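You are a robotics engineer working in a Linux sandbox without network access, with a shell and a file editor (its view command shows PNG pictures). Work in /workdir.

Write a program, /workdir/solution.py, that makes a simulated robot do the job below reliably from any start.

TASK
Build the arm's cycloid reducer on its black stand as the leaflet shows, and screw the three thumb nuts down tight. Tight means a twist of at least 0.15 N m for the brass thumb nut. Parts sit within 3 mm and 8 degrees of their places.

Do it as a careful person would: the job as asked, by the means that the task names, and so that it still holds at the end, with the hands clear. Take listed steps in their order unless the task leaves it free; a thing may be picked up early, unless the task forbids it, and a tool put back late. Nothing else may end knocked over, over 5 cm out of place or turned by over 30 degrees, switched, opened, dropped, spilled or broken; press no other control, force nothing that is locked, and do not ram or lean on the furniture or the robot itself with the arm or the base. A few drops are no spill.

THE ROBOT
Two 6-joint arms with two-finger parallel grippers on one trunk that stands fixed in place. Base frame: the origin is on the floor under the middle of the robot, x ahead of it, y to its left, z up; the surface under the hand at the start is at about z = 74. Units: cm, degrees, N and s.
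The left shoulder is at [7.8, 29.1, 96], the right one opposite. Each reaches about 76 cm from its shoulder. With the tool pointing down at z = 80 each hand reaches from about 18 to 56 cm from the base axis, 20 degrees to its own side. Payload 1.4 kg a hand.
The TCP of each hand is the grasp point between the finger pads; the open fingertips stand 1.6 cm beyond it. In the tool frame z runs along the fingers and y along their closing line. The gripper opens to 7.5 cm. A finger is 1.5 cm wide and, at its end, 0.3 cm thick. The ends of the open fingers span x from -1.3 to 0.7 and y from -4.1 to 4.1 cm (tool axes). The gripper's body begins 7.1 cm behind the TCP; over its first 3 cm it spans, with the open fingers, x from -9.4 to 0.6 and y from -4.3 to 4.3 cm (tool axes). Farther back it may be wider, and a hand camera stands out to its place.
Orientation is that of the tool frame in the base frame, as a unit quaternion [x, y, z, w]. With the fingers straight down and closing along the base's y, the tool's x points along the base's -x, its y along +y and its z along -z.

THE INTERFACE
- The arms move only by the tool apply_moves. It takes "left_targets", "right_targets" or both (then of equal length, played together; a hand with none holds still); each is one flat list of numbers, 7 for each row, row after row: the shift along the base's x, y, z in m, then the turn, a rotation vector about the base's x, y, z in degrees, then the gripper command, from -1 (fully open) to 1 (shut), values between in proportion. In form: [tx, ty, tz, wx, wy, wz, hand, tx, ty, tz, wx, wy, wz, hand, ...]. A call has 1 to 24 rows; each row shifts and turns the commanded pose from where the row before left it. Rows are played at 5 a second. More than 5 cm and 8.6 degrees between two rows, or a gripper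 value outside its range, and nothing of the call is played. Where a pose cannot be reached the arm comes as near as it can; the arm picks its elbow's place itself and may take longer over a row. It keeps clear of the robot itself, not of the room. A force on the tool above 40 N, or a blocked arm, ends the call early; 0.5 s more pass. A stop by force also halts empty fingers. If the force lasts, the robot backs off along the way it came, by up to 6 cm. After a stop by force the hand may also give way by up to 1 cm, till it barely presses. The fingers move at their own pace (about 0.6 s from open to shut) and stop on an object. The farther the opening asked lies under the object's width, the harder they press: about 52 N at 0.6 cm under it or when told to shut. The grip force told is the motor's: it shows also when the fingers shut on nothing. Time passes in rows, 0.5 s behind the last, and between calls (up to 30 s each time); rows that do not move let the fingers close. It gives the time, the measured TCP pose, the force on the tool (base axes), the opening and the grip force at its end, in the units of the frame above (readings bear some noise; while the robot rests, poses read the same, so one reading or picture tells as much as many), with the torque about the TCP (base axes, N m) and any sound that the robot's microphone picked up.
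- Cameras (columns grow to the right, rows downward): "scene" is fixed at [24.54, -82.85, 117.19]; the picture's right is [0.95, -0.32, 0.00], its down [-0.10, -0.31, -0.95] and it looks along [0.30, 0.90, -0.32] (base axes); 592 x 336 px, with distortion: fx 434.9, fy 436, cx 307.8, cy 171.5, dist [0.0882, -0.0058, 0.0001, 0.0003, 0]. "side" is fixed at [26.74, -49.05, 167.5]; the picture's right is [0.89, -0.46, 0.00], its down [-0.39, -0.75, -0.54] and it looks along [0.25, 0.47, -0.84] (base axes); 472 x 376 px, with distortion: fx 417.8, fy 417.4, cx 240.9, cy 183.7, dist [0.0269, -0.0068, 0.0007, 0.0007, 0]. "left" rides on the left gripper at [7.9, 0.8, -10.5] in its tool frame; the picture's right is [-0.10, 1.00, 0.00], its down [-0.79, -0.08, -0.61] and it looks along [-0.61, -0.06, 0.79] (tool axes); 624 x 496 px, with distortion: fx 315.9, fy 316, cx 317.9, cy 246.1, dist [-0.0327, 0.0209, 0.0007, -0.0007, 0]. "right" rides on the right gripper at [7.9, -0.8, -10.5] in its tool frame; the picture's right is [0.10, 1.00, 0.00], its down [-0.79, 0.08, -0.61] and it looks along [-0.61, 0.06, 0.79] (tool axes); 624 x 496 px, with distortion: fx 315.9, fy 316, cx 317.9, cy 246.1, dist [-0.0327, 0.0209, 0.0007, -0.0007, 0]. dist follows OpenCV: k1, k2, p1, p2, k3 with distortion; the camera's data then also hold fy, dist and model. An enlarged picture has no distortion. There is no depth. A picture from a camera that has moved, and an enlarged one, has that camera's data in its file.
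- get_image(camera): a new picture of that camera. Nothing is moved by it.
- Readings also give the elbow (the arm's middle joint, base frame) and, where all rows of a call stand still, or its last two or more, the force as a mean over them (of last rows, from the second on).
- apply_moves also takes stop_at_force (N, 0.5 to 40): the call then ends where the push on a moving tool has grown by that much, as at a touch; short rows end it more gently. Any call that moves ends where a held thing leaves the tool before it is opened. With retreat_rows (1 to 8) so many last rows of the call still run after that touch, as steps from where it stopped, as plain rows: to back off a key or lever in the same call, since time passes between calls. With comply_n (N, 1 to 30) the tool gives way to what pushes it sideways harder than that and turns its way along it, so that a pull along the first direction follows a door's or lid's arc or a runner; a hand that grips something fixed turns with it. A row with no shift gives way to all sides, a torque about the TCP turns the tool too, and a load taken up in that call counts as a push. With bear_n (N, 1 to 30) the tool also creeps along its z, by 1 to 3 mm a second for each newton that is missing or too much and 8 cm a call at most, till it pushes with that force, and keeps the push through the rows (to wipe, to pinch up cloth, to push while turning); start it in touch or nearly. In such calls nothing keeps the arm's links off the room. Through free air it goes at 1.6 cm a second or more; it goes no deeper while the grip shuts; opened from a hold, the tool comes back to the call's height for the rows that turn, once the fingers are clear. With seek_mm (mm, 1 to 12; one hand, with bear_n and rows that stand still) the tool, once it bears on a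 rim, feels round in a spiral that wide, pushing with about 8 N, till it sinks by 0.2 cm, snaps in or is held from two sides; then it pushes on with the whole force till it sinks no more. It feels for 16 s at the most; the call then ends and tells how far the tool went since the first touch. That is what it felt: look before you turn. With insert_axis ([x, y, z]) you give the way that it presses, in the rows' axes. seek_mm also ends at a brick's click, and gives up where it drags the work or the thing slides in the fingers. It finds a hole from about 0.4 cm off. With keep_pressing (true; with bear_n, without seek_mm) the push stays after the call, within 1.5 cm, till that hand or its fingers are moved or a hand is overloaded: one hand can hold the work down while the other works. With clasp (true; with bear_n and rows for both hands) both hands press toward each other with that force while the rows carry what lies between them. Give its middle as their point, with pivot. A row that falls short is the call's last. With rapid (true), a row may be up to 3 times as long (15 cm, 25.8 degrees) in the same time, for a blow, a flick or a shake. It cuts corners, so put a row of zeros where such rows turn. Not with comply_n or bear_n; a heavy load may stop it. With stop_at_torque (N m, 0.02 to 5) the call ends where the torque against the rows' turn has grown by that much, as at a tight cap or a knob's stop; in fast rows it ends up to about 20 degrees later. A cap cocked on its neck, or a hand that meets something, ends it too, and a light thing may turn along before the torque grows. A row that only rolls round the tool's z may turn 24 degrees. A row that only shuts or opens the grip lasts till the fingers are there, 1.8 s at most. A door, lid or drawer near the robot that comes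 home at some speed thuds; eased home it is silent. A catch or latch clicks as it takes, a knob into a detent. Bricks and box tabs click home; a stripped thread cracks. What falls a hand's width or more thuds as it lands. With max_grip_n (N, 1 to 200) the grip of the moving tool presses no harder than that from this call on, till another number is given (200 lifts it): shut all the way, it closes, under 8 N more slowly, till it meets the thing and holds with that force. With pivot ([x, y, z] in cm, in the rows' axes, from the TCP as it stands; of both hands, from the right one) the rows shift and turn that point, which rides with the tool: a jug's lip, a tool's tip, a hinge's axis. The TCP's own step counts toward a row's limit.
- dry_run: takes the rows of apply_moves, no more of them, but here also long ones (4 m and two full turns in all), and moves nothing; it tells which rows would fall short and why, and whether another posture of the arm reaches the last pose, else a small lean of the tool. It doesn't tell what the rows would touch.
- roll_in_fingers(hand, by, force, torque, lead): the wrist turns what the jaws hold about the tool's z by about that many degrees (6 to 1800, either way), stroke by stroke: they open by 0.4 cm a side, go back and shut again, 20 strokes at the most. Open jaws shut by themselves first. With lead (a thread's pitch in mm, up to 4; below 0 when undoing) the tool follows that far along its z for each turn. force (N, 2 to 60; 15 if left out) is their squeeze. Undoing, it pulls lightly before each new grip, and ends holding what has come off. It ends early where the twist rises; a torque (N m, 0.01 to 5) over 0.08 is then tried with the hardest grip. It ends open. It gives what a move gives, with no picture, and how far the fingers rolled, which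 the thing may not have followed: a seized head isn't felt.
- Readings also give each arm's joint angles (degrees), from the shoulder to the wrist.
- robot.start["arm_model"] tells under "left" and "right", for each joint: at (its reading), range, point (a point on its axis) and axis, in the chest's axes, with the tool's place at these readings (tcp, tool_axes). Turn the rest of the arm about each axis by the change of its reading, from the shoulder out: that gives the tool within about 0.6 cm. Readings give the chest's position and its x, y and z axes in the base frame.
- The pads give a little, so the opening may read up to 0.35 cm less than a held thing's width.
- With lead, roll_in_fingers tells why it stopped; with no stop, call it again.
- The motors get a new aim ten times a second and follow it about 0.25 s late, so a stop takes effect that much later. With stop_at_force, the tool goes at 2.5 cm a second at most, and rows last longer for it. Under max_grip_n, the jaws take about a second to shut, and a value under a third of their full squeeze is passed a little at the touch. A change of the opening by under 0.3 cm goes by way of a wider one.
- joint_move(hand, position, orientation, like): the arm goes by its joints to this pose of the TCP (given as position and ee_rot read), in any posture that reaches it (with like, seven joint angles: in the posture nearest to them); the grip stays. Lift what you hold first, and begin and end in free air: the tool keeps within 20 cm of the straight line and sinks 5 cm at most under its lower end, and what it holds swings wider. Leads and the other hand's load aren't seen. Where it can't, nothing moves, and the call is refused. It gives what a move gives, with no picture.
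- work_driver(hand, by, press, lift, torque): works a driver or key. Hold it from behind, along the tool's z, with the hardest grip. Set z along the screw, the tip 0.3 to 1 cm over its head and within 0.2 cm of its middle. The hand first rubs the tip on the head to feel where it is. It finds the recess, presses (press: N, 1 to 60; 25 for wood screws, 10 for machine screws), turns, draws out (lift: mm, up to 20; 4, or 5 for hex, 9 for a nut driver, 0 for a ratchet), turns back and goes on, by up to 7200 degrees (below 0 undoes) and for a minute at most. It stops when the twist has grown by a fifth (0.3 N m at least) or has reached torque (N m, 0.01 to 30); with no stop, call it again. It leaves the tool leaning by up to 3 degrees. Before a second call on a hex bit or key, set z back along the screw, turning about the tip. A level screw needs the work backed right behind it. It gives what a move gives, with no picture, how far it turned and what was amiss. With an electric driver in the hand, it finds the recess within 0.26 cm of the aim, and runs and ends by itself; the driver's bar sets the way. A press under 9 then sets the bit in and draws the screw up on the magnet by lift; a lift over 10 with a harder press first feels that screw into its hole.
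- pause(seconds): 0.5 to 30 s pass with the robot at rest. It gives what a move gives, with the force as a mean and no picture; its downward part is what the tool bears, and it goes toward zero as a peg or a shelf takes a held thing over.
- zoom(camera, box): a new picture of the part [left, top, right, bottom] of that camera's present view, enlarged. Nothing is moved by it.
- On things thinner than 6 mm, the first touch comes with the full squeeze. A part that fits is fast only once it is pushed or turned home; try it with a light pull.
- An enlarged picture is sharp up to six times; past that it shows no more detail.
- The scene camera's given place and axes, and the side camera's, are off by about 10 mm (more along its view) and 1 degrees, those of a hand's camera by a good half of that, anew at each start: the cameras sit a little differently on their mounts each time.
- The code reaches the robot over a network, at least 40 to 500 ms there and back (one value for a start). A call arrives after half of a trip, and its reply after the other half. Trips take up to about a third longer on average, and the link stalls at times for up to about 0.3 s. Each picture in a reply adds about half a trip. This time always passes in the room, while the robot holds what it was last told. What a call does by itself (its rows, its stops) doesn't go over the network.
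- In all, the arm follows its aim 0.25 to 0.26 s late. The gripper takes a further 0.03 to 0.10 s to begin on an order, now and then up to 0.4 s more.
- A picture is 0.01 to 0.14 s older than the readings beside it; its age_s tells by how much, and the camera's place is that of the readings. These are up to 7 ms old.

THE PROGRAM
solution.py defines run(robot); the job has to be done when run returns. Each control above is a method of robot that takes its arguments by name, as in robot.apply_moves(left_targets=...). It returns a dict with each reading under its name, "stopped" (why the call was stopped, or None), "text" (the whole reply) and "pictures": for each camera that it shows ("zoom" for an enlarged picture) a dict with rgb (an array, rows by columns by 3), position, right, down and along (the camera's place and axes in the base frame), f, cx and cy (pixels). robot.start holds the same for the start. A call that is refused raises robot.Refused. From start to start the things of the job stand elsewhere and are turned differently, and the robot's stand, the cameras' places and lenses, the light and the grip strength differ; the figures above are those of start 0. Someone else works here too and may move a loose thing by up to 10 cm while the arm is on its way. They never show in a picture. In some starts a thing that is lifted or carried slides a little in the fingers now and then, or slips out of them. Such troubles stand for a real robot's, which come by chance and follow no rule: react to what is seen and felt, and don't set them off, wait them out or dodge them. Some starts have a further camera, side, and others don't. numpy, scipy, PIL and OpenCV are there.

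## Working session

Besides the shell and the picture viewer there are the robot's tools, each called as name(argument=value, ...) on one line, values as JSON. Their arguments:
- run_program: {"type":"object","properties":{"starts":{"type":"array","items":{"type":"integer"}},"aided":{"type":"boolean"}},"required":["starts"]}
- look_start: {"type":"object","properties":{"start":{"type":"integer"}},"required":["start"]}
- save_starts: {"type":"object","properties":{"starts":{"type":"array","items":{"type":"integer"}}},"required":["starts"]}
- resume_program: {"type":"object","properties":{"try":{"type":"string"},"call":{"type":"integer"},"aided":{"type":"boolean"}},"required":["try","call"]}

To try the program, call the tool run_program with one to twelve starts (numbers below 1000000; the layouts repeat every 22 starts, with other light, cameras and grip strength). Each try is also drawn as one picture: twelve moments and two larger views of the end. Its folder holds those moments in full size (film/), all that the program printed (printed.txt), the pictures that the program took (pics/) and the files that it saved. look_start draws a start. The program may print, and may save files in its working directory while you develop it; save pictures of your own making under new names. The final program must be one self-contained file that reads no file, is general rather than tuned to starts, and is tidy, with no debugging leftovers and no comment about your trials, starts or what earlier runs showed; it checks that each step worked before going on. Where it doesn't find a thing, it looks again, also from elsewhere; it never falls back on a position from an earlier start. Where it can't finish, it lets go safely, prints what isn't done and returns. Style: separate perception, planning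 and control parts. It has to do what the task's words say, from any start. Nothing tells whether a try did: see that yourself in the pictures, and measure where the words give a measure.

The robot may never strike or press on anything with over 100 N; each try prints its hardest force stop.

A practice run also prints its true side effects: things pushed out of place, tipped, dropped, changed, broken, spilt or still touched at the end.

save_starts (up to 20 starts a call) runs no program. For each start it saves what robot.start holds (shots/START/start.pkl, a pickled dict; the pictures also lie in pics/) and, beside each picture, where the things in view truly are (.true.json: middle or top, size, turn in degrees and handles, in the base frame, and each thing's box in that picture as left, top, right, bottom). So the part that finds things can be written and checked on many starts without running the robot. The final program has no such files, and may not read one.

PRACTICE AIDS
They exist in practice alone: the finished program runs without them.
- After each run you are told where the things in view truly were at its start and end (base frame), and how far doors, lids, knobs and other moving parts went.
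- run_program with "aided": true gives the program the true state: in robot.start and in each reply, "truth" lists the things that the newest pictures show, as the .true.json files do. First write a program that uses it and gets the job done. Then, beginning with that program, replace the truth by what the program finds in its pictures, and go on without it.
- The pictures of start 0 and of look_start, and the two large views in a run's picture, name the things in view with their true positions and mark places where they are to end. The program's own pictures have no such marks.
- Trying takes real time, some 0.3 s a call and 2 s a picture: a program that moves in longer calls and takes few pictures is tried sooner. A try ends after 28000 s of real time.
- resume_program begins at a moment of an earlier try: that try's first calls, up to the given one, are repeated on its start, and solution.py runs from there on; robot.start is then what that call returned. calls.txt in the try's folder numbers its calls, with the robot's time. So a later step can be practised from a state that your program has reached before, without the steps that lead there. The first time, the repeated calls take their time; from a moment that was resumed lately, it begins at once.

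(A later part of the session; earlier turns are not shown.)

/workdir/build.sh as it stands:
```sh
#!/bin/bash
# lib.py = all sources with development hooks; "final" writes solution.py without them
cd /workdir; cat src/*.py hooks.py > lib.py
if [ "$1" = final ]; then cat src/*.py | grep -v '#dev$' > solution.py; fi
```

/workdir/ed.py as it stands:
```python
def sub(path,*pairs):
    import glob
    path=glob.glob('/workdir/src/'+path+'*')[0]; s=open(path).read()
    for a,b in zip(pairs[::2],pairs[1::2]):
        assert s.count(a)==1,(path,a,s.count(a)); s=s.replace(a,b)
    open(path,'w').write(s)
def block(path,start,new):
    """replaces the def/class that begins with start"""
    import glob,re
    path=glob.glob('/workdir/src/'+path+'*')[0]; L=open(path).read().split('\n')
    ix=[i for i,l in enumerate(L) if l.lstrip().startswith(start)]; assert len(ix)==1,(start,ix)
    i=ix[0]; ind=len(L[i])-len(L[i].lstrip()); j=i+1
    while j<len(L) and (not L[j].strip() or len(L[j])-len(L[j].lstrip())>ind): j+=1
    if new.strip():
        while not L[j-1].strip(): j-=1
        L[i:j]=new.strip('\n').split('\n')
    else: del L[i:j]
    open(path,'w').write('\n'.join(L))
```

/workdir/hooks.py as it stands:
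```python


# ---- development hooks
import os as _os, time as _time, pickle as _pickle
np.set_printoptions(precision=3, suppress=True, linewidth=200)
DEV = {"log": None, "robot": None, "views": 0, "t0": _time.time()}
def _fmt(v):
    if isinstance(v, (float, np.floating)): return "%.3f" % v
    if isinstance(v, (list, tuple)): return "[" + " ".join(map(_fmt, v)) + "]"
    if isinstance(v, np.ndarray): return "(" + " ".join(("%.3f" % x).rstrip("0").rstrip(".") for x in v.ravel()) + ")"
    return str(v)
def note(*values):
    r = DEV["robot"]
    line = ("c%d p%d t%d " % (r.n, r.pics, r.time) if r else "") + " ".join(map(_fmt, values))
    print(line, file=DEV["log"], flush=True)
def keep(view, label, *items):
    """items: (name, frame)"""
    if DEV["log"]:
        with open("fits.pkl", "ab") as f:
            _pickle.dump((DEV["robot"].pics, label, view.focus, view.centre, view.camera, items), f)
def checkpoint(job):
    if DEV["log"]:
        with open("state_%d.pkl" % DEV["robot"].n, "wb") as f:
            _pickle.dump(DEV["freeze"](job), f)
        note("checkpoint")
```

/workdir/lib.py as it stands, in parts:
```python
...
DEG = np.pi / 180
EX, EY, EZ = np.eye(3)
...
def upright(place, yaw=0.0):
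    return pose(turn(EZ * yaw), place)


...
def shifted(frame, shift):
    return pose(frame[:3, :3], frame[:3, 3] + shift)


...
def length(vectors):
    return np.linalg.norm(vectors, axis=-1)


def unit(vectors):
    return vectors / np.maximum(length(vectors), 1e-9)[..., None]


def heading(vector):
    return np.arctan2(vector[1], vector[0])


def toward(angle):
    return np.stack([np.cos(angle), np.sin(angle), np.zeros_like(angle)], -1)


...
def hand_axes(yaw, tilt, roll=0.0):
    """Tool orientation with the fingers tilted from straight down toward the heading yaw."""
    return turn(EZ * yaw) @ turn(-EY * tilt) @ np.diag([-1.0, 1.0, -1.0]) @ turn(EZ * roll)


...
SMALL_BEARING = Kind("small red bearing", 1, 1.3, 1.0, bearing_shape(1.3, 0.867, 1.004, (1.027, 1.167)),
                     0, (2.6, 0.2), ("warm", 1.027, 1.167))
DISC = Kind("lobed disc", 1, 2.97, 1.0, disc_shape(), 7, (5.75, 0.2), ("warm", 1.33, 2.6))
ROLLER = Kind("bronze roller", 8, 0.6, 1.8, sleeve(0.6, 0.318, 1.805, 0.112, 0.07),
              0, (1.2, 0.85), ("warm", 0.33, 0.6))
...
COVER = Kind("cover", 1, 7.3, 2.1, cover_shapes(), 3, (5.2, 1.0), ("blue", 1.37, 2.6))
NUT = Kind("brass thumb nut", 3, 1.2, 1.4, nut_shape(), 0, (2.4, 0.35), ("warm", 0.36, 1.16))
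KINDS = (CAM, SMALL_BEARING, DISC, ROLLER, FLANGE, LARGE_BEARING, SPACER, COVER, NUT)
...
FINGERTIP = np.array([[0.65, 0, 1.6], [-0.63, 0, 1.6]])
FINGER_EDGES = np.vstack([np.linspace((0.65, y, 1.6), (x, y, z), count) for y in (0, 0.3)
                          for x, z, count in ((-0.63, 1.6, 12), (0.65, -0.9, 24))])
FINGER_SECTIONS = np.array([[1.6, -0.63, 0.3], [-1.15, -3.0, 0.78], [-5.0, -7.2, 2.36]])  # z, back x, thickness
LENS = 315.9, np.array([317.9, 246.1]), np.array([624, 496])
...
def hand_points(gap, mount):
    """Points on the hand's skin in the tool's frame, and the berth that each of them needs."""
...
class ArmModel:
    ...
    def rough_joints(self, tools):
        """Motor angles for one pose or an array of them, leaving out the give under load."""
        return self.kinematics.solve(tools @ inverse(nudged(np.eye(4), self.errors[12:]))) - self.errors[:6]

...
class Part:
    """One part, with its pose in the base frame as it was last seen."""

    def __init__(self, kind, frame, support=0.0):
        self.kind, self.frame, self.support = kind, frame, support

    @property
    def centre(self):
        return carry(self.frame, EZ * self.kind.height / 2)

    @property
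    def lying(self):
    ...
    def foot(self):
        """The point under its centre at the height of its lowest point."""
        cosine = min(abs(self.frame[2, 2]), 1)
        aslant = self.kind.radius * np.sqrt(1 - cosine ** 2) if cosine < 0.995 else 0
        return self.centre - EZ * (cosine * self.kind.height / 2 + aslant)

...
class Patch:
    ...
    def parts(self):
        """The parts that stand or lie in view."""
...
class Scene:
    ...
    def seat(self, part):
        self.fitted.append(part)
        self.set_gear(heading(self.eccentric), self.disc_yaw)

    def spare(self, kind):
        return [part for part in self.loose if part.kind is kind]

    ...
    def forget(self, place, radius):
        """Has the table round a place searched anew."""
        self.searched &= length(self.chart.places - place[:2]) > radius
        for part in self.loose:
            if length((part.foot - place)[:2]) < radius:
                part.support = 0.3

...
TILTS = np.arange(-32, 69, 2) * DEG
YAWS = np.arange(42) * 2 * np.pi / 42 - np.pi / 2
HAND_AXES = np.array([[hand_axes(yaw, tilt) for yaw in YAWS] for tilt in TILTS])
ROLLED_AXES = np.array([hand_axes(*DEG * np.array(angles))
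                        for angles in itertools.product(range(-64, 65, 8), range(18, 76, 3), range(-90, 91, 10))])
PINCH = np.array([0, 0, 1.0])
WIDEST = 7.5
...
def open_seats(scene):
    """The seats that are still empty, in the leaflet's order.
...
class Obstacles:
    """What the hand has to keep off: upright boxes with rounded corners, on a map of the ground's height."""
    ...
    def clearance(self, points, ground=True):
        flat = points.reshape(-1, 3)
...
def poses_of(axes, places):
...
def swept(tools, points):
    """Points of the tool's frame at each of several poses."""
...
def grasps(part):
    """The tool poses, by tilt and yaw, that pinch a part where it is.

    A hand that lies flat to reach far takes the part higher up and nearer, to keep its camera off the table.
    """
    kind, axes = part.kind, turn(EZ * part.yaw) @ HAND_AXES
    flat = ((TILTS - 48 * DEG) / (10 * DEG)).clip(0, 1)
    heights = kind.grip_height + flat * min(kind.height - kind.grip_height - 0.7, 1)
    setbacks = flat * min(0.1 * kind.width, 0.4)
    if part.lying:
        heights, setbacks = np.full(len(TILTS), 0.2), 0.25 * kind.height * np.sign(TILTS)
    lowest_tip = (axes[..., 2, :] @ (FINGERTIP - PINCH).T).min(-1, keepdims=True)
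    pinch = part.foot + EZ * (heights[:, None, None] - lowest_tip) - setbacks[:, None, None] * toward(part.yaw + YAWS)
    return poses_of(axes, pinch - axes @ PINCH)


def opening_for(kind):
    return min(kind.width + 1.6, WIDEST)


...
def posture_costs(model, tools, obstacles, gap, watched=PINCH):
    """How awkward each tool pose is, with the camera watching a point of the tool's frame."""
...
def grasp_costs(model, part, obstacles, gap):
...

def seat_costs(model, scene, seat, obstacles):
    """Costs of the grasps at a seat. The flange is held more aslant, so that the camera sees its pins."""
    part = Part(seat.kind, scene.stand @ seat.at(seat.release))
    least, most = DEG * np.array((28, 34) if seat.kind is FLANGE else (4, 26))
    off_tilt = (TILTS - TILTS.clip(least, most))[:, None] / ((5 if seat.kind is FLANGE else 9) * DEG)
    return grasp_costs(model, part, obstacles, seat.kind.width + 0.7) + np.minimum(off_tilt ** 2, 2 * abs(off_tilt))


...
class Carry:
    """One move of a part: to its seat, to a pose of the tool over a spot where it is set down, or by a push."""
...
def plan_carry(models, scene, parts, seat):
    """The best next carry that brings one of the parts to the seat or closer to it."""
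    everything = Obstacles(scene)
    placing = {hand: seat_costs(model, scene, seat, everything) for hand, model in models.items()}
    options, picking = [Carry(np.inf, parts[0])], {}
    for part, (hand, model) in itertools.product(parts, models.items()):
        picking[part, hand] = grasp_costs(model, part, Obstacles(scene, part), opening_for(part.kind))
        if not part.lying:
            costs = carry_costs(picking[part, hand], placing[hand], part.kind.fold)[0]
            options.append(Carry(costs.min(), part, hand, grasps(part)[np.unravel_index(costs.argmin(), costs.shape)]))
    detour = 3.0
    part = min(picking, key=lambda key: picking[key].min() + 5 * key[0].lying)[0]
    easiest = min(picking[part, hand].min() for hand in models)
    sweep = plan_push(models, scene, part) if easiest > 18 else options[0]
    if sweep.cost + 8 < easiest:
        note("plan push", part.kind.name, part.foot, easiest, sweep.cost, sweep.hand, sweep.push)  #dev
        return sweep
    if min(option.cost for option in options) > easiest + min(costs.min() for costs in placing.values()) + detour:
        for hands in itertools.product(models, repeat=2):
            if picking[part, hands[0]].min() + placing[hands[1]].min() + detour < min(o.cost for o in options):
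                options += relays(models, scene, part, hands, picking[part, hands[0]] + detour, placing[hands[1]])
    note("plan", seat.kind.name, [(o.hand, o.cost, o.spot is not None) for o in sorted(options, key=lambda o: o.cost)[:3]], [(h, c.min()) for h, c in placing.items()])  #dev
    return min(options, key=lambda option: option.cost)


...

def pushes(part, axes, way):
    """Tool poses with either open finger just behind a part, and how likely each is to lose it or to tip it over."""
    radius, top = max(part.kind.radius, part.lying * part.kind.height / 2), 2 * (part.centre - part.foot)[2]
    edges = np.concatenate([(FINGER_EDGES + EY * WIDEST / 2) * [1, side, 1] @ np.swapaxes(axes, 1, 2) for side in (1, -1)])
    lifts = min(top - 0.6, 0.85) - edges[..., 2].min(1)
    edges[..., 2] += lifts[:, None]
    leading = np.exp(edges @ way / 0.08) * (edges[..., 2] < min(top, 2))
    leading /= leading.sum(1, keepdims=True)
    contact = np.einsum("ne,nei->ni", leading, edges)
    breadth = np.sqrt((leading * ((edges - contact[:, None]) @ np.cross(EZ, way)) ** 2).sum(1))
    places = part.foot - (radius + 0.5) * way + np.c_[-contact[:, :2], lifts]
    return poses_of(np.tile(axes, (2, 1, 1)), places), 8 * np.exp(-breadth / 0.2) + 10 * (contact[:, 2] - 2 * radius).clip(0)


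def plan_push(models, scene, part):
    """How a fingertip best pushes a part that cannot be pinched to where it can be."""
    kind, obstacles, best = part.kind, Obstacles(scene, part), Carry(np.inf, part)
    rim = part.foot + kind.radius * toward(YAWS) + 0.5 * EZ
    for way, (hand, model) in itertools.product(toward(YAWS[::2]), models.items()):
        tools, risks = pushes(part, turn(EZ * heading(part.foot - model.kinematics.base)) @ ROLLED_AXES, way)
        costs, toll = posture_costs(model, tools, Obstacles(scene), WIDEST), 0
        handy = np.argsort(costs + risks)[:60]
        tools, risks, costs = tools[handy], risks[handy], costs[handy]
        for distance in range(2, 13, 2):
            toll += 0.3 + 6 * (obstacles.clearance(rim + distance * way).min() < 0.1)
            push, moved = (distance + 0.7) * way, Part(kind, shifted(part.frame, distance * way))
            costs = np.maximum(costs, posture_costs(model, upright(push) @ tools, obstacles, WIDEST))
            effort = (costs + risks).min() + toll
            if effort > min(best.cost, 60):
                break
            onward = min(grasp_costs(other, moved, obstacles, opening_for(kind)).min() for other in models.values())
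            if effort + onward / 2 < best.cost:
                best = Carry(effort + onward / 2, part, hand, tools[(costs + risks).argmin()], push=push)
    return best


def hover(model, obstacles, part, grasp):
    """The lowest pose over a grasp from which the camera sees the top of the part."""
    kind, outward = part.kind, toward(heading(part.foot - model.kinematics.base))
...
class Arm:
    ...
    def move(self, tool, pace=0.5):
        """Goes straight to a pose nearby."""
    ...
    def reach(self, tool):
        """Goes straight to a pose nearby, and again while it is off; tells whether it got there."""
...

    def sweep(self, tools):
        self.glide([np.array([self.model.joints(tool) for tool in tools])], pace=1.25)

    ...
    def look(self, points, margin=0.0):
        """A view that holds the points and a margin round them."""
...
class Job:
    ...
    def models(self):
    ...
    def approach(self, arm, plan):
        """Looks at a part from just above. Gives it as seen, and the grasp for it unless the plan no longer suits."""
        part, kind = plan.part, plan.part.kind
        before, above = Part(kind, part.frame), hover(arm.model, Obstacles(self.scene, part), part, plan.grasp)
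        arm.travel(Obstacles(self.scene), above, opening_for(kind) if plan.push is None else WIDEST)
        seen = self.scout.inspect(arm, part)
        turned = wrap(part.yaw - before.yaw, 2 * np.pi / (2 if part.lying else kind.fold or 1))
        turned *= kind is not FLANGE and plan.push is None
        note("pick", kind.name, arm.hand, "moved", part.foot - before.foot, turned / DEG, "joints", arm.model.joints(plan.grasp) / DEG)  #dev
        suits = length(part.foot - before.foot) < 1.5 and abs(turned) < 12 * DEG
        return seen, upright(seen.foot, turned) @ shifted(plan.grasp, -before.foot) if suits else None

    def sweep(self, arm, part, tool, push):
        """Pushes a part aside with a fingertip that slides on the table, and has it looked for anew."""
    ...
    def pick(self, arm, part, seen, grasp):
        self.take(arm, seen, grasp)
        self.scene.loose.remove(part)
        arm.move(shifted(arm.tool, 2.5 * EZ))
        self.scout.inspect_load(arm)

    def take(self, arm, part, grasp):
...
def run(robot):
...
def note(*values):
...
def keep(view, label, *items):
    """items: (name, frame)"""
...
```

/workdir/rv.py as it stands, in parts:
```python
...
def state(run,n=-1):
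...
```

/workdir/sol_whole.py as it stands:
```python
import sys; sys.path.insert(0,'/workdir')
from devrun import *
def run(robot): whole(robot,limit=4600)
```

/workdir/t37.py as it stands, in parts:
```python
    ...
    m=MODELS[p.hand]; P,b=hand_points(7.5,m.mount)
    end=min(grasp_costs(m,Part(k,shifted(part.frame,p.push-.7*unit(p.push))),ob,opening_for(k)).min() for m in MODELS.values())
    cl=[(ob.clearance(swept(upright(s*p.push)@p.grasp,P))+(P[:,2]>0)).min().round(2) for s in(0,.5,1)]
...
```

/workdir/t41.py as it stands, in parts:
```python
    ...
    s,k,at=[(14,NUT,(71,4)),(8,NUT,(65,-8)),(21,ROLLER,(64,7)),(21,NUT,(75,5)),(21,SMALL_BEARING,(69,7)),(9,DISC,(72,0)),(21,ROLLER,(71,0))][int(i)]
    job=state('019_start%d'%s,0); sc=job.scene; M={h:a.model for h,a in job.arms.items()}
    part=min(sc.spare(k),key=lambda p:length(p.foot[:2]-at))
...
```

```bash
cd /workdir; kill -- -$(cat /tmp/bash_jobs.1000/0164b4715a67/pid); cat > e1.py <<'E'
from ed import *
block('40','def pushes','')
block('40','def plan_push','''def plan_push(models, scene, part):
    """How the lower finger of the open, rolled hand best sweeps a part that cannot be pinched to where it can be."""
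    kind, obstacles, best = part.kind, Obstacles(scene, part), Carry(np.inf, part)
    radius = max(kind.radius, part.lying * kind.height / 2)
    rim = part.foot + radius * toward(YAWS) + 0.5 * EZ
    waist = part.foot + min(2 * (part.centre - part.foot)[2] - 0.6, 0.85) * EZ
    for swing, side, (hand, model) in itertools.product(sorted(range(-66, 67, 6), key=abs), (1, -1), models.items()):
        yaw = heading(part.foot - model.kinematics.base) + swing * DEG
        way, corner = toward(yaw + side * np.pi / 2), FINGERTIP[0] - side * WIDEST / 2 * EY
        axes = np.array([hand_axes(yaw, tilt * DEG, side * roll * DEG)
                         for tilt in range(20, 75, 2) for roll in range(0, 91, 6)])
        tools = poses_of(axes, waist + radius * (0.3 * toward(yaw) - way) - axes @ corner)
        costs, toll = posture_costs(model, tools, obstacles, WIDEST, corner), 0
        for distance in range(2, 13, 2):
            moved = Part(kind, shifted(part.frame, distance * way))
            toll += 0.3 + 6 * (obstacles.clearance(rim + distance * way).min() < 0.1)
            if costs.min() + toll > min(best.cost, 60):
                break
            costs = np.maximum(costs, posture_costs(model, upright(distance * way) @ tools, obstacles, WIDEST, corner))
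            onward = min(grasp_costs(other, moved, obstacles, opening_for(kind)).min() for other in models.values())
            if costs.min() + toll + onward / 2 < best.cost:
                best = Carry(costs.min() + toll + onward / 2, part, hand, tools[costs.argmin()], push=distance * way)
    return best
''')
sub('40','''ROLLED_AXES = np.array([hand_axes(*DEG * np.array(angles))
                        for angles in itertools.product(range(-64, 65, 8), range(18, 76, 3), range(-90, 91, 10))])
''','')
sub('25','''FINGER_EDGES = np.vstack([np.linspace((0.65, y, 1.6), (x, y, z), count) for y in (0, 0.3)
                          for x, z, count in ((-0.63, 1.6, 12), (0.65, -0.9, 24))])
''','')
block('60','def sweep','''    def sweep(self, arm, part, touch, push):
        """Pushes a part aside with a fingertip, and has it looked for anew."""
        start = shifted(touch, -0.5 * unit(push))
        arm.move(shifted(start, 1.2 * EZ))
        arm.reach(start)
        self.scene.loose.remove(part)
        self.scene.forget(part.foot + push / 2, 9)
        note("sweep from", (arm.tool - start)[:3, 3], arm.force)  #dev
        keep(arm.look(part.centre, 4), "dragged", ("fingers7.5", arm.tool))  #dev
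        for share in (0.3, 1):
            arm.move(shifted(touch, share * push - 0.15 * EZ), pace=0.15)
        keep(arm.look(part.centre + push, 4), "dragged", ("fingers7.5", arm.tool))  #dev
        arm.move(shifted(arm.tool, 3.5 * EZ - 0.5 * unit(push)))
''')
E
python e1.py; ./build.sh; sed -i "s/p.push-.7\*unit(p.push)/p.push/" t41.py t37.py; (python t41.py 0 1 4 5 > a.txt &  (python t41.py 2 3 6; python t37.py 3 7) > b.txt; wait); cat a.txt b.txt
```

```text
14 brass thumb nut pinch 86.6 push 53.5 end 1.7 left [1.4 7.9 0. ] [-20.  84. -59.  15.   8.  -6.] tilt 52 [-0.54  0.07  1.71] [ 0.6 -5.  -5.5] way [-0.  1.  0.] hover 3.4 12s
8 brass thumb nut pinch 69.8 push 35.4 end 0.8 right [ 3.5 -9.4  0. ] [ 19.  74. -47.  25.   1.  -4.] tilt 38 [-0.22  0.87  1.15] [ 0.7  5.7 -4. ] way [-0. -1.  0.] hover 3.4 28s
21 small red bearing pinch 22.8 push 1.2 end 1.4 left [0.3 2.  0. ] [-21.  74. -39.   7.  10.   4.] tilt 52 [0.61 0.76 0.61] [ 0.6 -5.  -5.5] way [0.2 1.  0. ] hover 3.4 8s
9 lobed disc pinch 64.4 push 5.4 end 3.0 right [-1.3  3.8  0. ] [ 20.  88. -52. -13.  -1.  72.] tilt 70 [0.51 0.51 0.51] [ 0.7 -4.4 -0.5] way [ 1.   0.3 -0. ] hover 3.4 5s
21 bronze roller pinch 39.0 push 41.2 end 3.1 left [1.9 0.7 0. ] [-11.  78. -45.  17. -49.  55.] tilt 62 [-0.61 -0.15  0.33] [-2.8 -4.9 -2. ] way [0.3 1.  0. ] hover 3.4 27s
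21 brass thumb nut pinch 80.3 push 12.8 end 17.6 left [ 1.6 11.9  0. ] [-25.  89. -56. -11.  16.  36.] tilt 72 [0.76 0.91 0.91] [  1.8   0.2 -12.2] way [ 0.7  0.7 -0. ] hover 3.4 5s
21 bronze roller pinch 15.9 push 2.4 end 2.7 right [ 0.6 -1.9  0. ] [ 23.  82. -51.   4.  -4.  -6.] tilt 58 [0.73 0.73 0.73] [  0.6   5.  -10. ] way [ 0.1 -1.   0. ] hover 3.4 7s
18 brass thumb nut pinch 25.8 push 3.1 end 2.7 right [-0.8  1.8  0. ] [ 18.  83. -42. -19.   6.  88.] tilt 68 [0.75 0.75 0.75] way [ 1.  0. -0.] low 74.52 hover 3.4 12s
10 small red bearing pinch 19.8 push 3.6 end 0.4 left [0.3 6.  0. ] [-19.  71. -47.  45.   6. -15.] tilt 22 [0.61 0.76 0.86] way [-0.  1.  0.] low 74.39 hover 3.4 20s
```

```bash
cd /workdir; cat > e1.py <<'E'
from ed import *
sub('36','''        self.kind, self.frame, self.support = kind, frame, support
''','''        self.kind, self.frame, self.support = kind, frame, support
        self.hemmed_in = False  # so closely that the fingers can only take it by its top
''','''    """One part, with its pose in the base frame as it was last seen."""
''','''    """One part, with its pose in the base frame as it was last seen."""
    hemmed_in = False  #dev
''')
sub('40','''    if part.lying:
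        heights, setbacks = np.full(len(TILTS), 0.2), 0.25 * kind.height * np.sign(TILTS)
''','''    if part.lying:
        heights, setbacks = np.full(len(TILTS), 0.2), 0.25 * kind.height * np.sign(TILTS)
    elif part.hemmed_in:
        heights = np.full(len(TILTS), kind.height - 0.55)
''','''def opening_for(kind):
    return min(kind.width + 1.6, WIDEST)''','''def opening_for(kind, hemmed_in=False):
    return min(kind.width + (1.0 if hemmed_in else 1.6), WIDEST)''',
'''    options, picking = [Carry(np.inf, parts[0])], {}
    for part, (hand, model) in itertools.product(parts, models.items()):
        picking[part, hand] = grasp_costs(model, part, Obstacles(scene, part), opening_for(part.kind))
        if not part.lying:''','''    picking = {(part, hand): costs for part in parts
               for hand, costs in pick_costs(models, part, Obstacles(scene, part)).items()}
    options = [Carry(np.inf, parts[0])]
    for part, hand in picking:
        if not part.lying:''',
'def seat_costs(','''def pick_costs(models, part, obstacles):
    """For each hand, the costs of the grasps of a loose part; notes whether it is hemmed in."""
    def costs(hemmed_in):
        part.hemmed_in = hemmed_in
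        return {hand: grasp_costs(model, part, obstacles, opening_for(part.kind, hemmed_in)) + 4 * hemmed_in
                for hand, model in models.items()}

    roomy = costs(False)
    tight = costs(True) if np.min(list(roomy.values())) > 7 else roomy
    part.hemmed_in = np.min(list(tight.values())) < np.min(list(roomy.values()))
    return tight if part.hemmed_in else roomy


def seat_costs(''')
sub('60','opening_for(kind) if plan.push is None else WIDEST','opening_for(kind, part.hemmed_in) if plan.push is None else WIDEST',
'''        self.take(arm, seen, grasp)
''','''        if part.hemmed_in:
            arm.reach(shifted(grasp, 0.9 * EZ))
        self.take(arm, seen, grasp)
''')
E
python e1.py; ./build.sh; cat > t42.py <<'E'
from t34 import *
for i in sys.argv[1:]:
  for bare in (0,1):
    s,k,at=[(14,NUT,(71,4)),(8,NUT,(65,-8)),(21,ROLLER,(64,7)),(21,NUT,(75,5)),(21,SMALL_BEARING,(69,7)),(9,DISC,(72,0)),(21,ROLLER,(71,0))][int(i)]
    job=state('019_start%d'%s,0); sc=job.scene; M={h:a.model for h,a in job.arms.items()}
    part=min(sc.spare(k),key=lambda p:length(p.foot[:2]-at))
    if not bare:
      while open_seats(sc)[0].kind is not k: seat=open_seats(sc)[0]; sc.seat(Part(seat.kind,seat.frame))
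      sc.loose=[p for p in sc.loose if KINDS.index(p.kind)>KINDS.index(k) or p is part]
    ob=Obstacles(sc,part); pc=pick_costs(M,part,ob); h=min(pc,key=lambda h:pc[h].min()); m=M[h]; T=grasps(part)[np.unravel_index(pc[h].argmin(),pc[h].shape)]
    P,b=hand_points(opening_for(k,part.hemmed_in),m.mount); cl=ob.clearance(swept(T,P))+(P[:,2]>0)
    print(s,k.name,'bare',bare,part.hemmed_in,h,'%.1f'%pc[h].min(),(m.rough_joints(T)/DEG).round(),cl.min().round(2),P[cl.argmin()].round(1))
    if bare and s in(8,14): p=plan_push(M,sc,part); print('   push',p.cost,p.hand,p.push)
E
(python t42.py 0 2 4 > a.txt &  (python t42.py 1 3 5 6) > b.txt; wait); cat a.txt b.txt
```

```text
14 brass thumb nut bare 0 True left 85.3 [-21.  83. -58.  14.  -1.   1.] -1.31 [ 0.7 -4.1 -5. ]
14 brass thumb nut bare 1 True left 85.3 [-21.  83. -58.  14.  -1.   1.] -1.31 [ 0.7 -4.1 -5. ]
   push 54.224765038524325 left [1.054 5.907 0.   ]
21 bronze roller bare 0 True left 33.5 [-11.  79. -50.  28. -49.  45.] -0.31 [-0.5 -2.2 -2. ]
21 bronze roller bare 1 True left 33.5 [-11.  79. -50.  28. -49.  45.] -0.31 [-0.5 -2.2 -2. ]
21 small red bearing bare 0 False left 22.8 [-21.  79. -51.  20.   6.  -6.] 0.15 [ 0.6 -5.  -5.5]
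21 small red bearing bare 1 False left 22.8 [-21.  79. -51.  20.   6.  -6.] 0.15 [ 0.6 -5.  -5.5]
8 brass thumb nut bare 0 True right 60.0 [ 20.  75. -50.  30.   6. -10.] -0.84 [ 0.7  3.6 -4. ]
8 brass thumb nut bare 1 True right 32.4 [ 23.  76. -53.  32. -11.  13.] -0.03 [ 0.7  4.1 -5. ]
   push 27.11837743248417 right [ 2.534 -9.674  0.   ]
21 brass thumb nut bare 0 True left 78.0 [-20.  91. -65.   7.  -2.   1.] -0.79 [ 10.6   0.1 -13.5]
21 brass thumb nut bare 1 True left 78.0 [-20.  91. -65.   7.  -2.   1.] -0.79 [ 10.6   0.1 -13.5]
9 lobed disc bare 0 True left 62.2 [-21.  89. -63.   6. -14.  10.] -0.48 [  9.7  -0.3 -12.2]
9 lobed disc bare 1 True left 62.2 [-21.  89. -63.   6. -14.  10.] -0.48 [  9.7  -0.3 -12.2]
21 bronze roller bare 0 False right 15.9 [ 23.  84. -57.  10.   6.  -6.] 0.41 [ 0.6  5.  -5.5]
21 bronze roller bare 1 False right 15.9 [ 23.  84. -57.  10.   6.  -6.] 0.41 [ 0.6  5.  -5.5]
```

```bash
cd /workdir; cat > chk.py <<'E'
"""static check of the final file: undefined and unused names, long lines"""
import ast,builtins,sys,re,subprocess
src=subprocess.run("cat src/*.py | grep -v '#dev$'",shell=True,capture_output=True,text=True).stdout; t=ast.parse(src); ns={}; exec(compile(t,'f','exec'),ns)
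words=re.findall(r'\w+',src)
from collections import Counter; C=Counter(words)
for n in ast.walk(t):
    if isinstance(n,(ast.FunctionDef,ast.ClassDef)) and C[n.name]<2 and n.name!='run': print('unused def',n.name)
    if isinstance(n,ast.Attribute) and isinstance(n.ctx,ast.Store) and not any(isinstance(m,ast.Attribute) and m.attr==n.attr and isinstance(m.ctx,ast.Load) for m in ast.walk(t)): print('unused attr',n.attr)
for k in ns:
    if C[k]==1: print('unused global',k)
tops=[f for n in t.body for f in ([n] if isinstance(n,ast.FunctionDef) else n.body if isinstance(n,ast.ClassDef) else []) if isinstance(f,ast.FunctionDef)]
for f in tops:
    st={n.id for n in ast.walk(f) if isinstance(n,ast.Name) and isinstance(n.ctx,ast.Store)}|{n.arg for n in ast.walk(f) if isinstance(n,ast.arg)}|{n.name for n in ast.walk(f) if isinstance(n,(ast.FunctionDef,ast.ExceptHandler)) and n is not f and n.name}
    ld={n.id for n in ast.walk(f) if isinstance(n,ast.Name) and isinstance(n.ctx,ast.Load)}
    for n in ld-st-set(ns)-set(dir(builtins)): print('undefined',n,'in',f.name)
    for n in st-ld-{'_','self'}: print('unused',n,'in',f.name)
print(len(src.split('\n')),'lines; long:',sum(len(l)>120 for l in src.split('\n')))
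E
python chk.py; (timeout 500 python lay.py 9 18 > a.txt & timeout 500 python lay.py 10 6 > b.txt; wait); cat a.txt b.txt
```

```text
unused def lean
unused attr spread
unused attr index
unused global lean
2176 lines; long: 7
9 disc(72,0) rD 4.5 t66 e-51
18 spac? | nut(72,0) rD 3.1 t68 e-42
10 bear(59,10) l 17.5 t24 e-41 | spac?
6 roll(36,-18) rR 11.0 t48 e69 | cove(77,-19) rR 13.5 t58 e-59
```

```bash
cd /workdir; python - <<'E'
from ed import *
sub('40','if easiest > 18 else','if easiest > 13 and part.kind is not COVER else')
E
./build.sh; cp sol_whole.py solution.py; rm -rf src_020; cp -r src src_020
```

```text
(no output)
```

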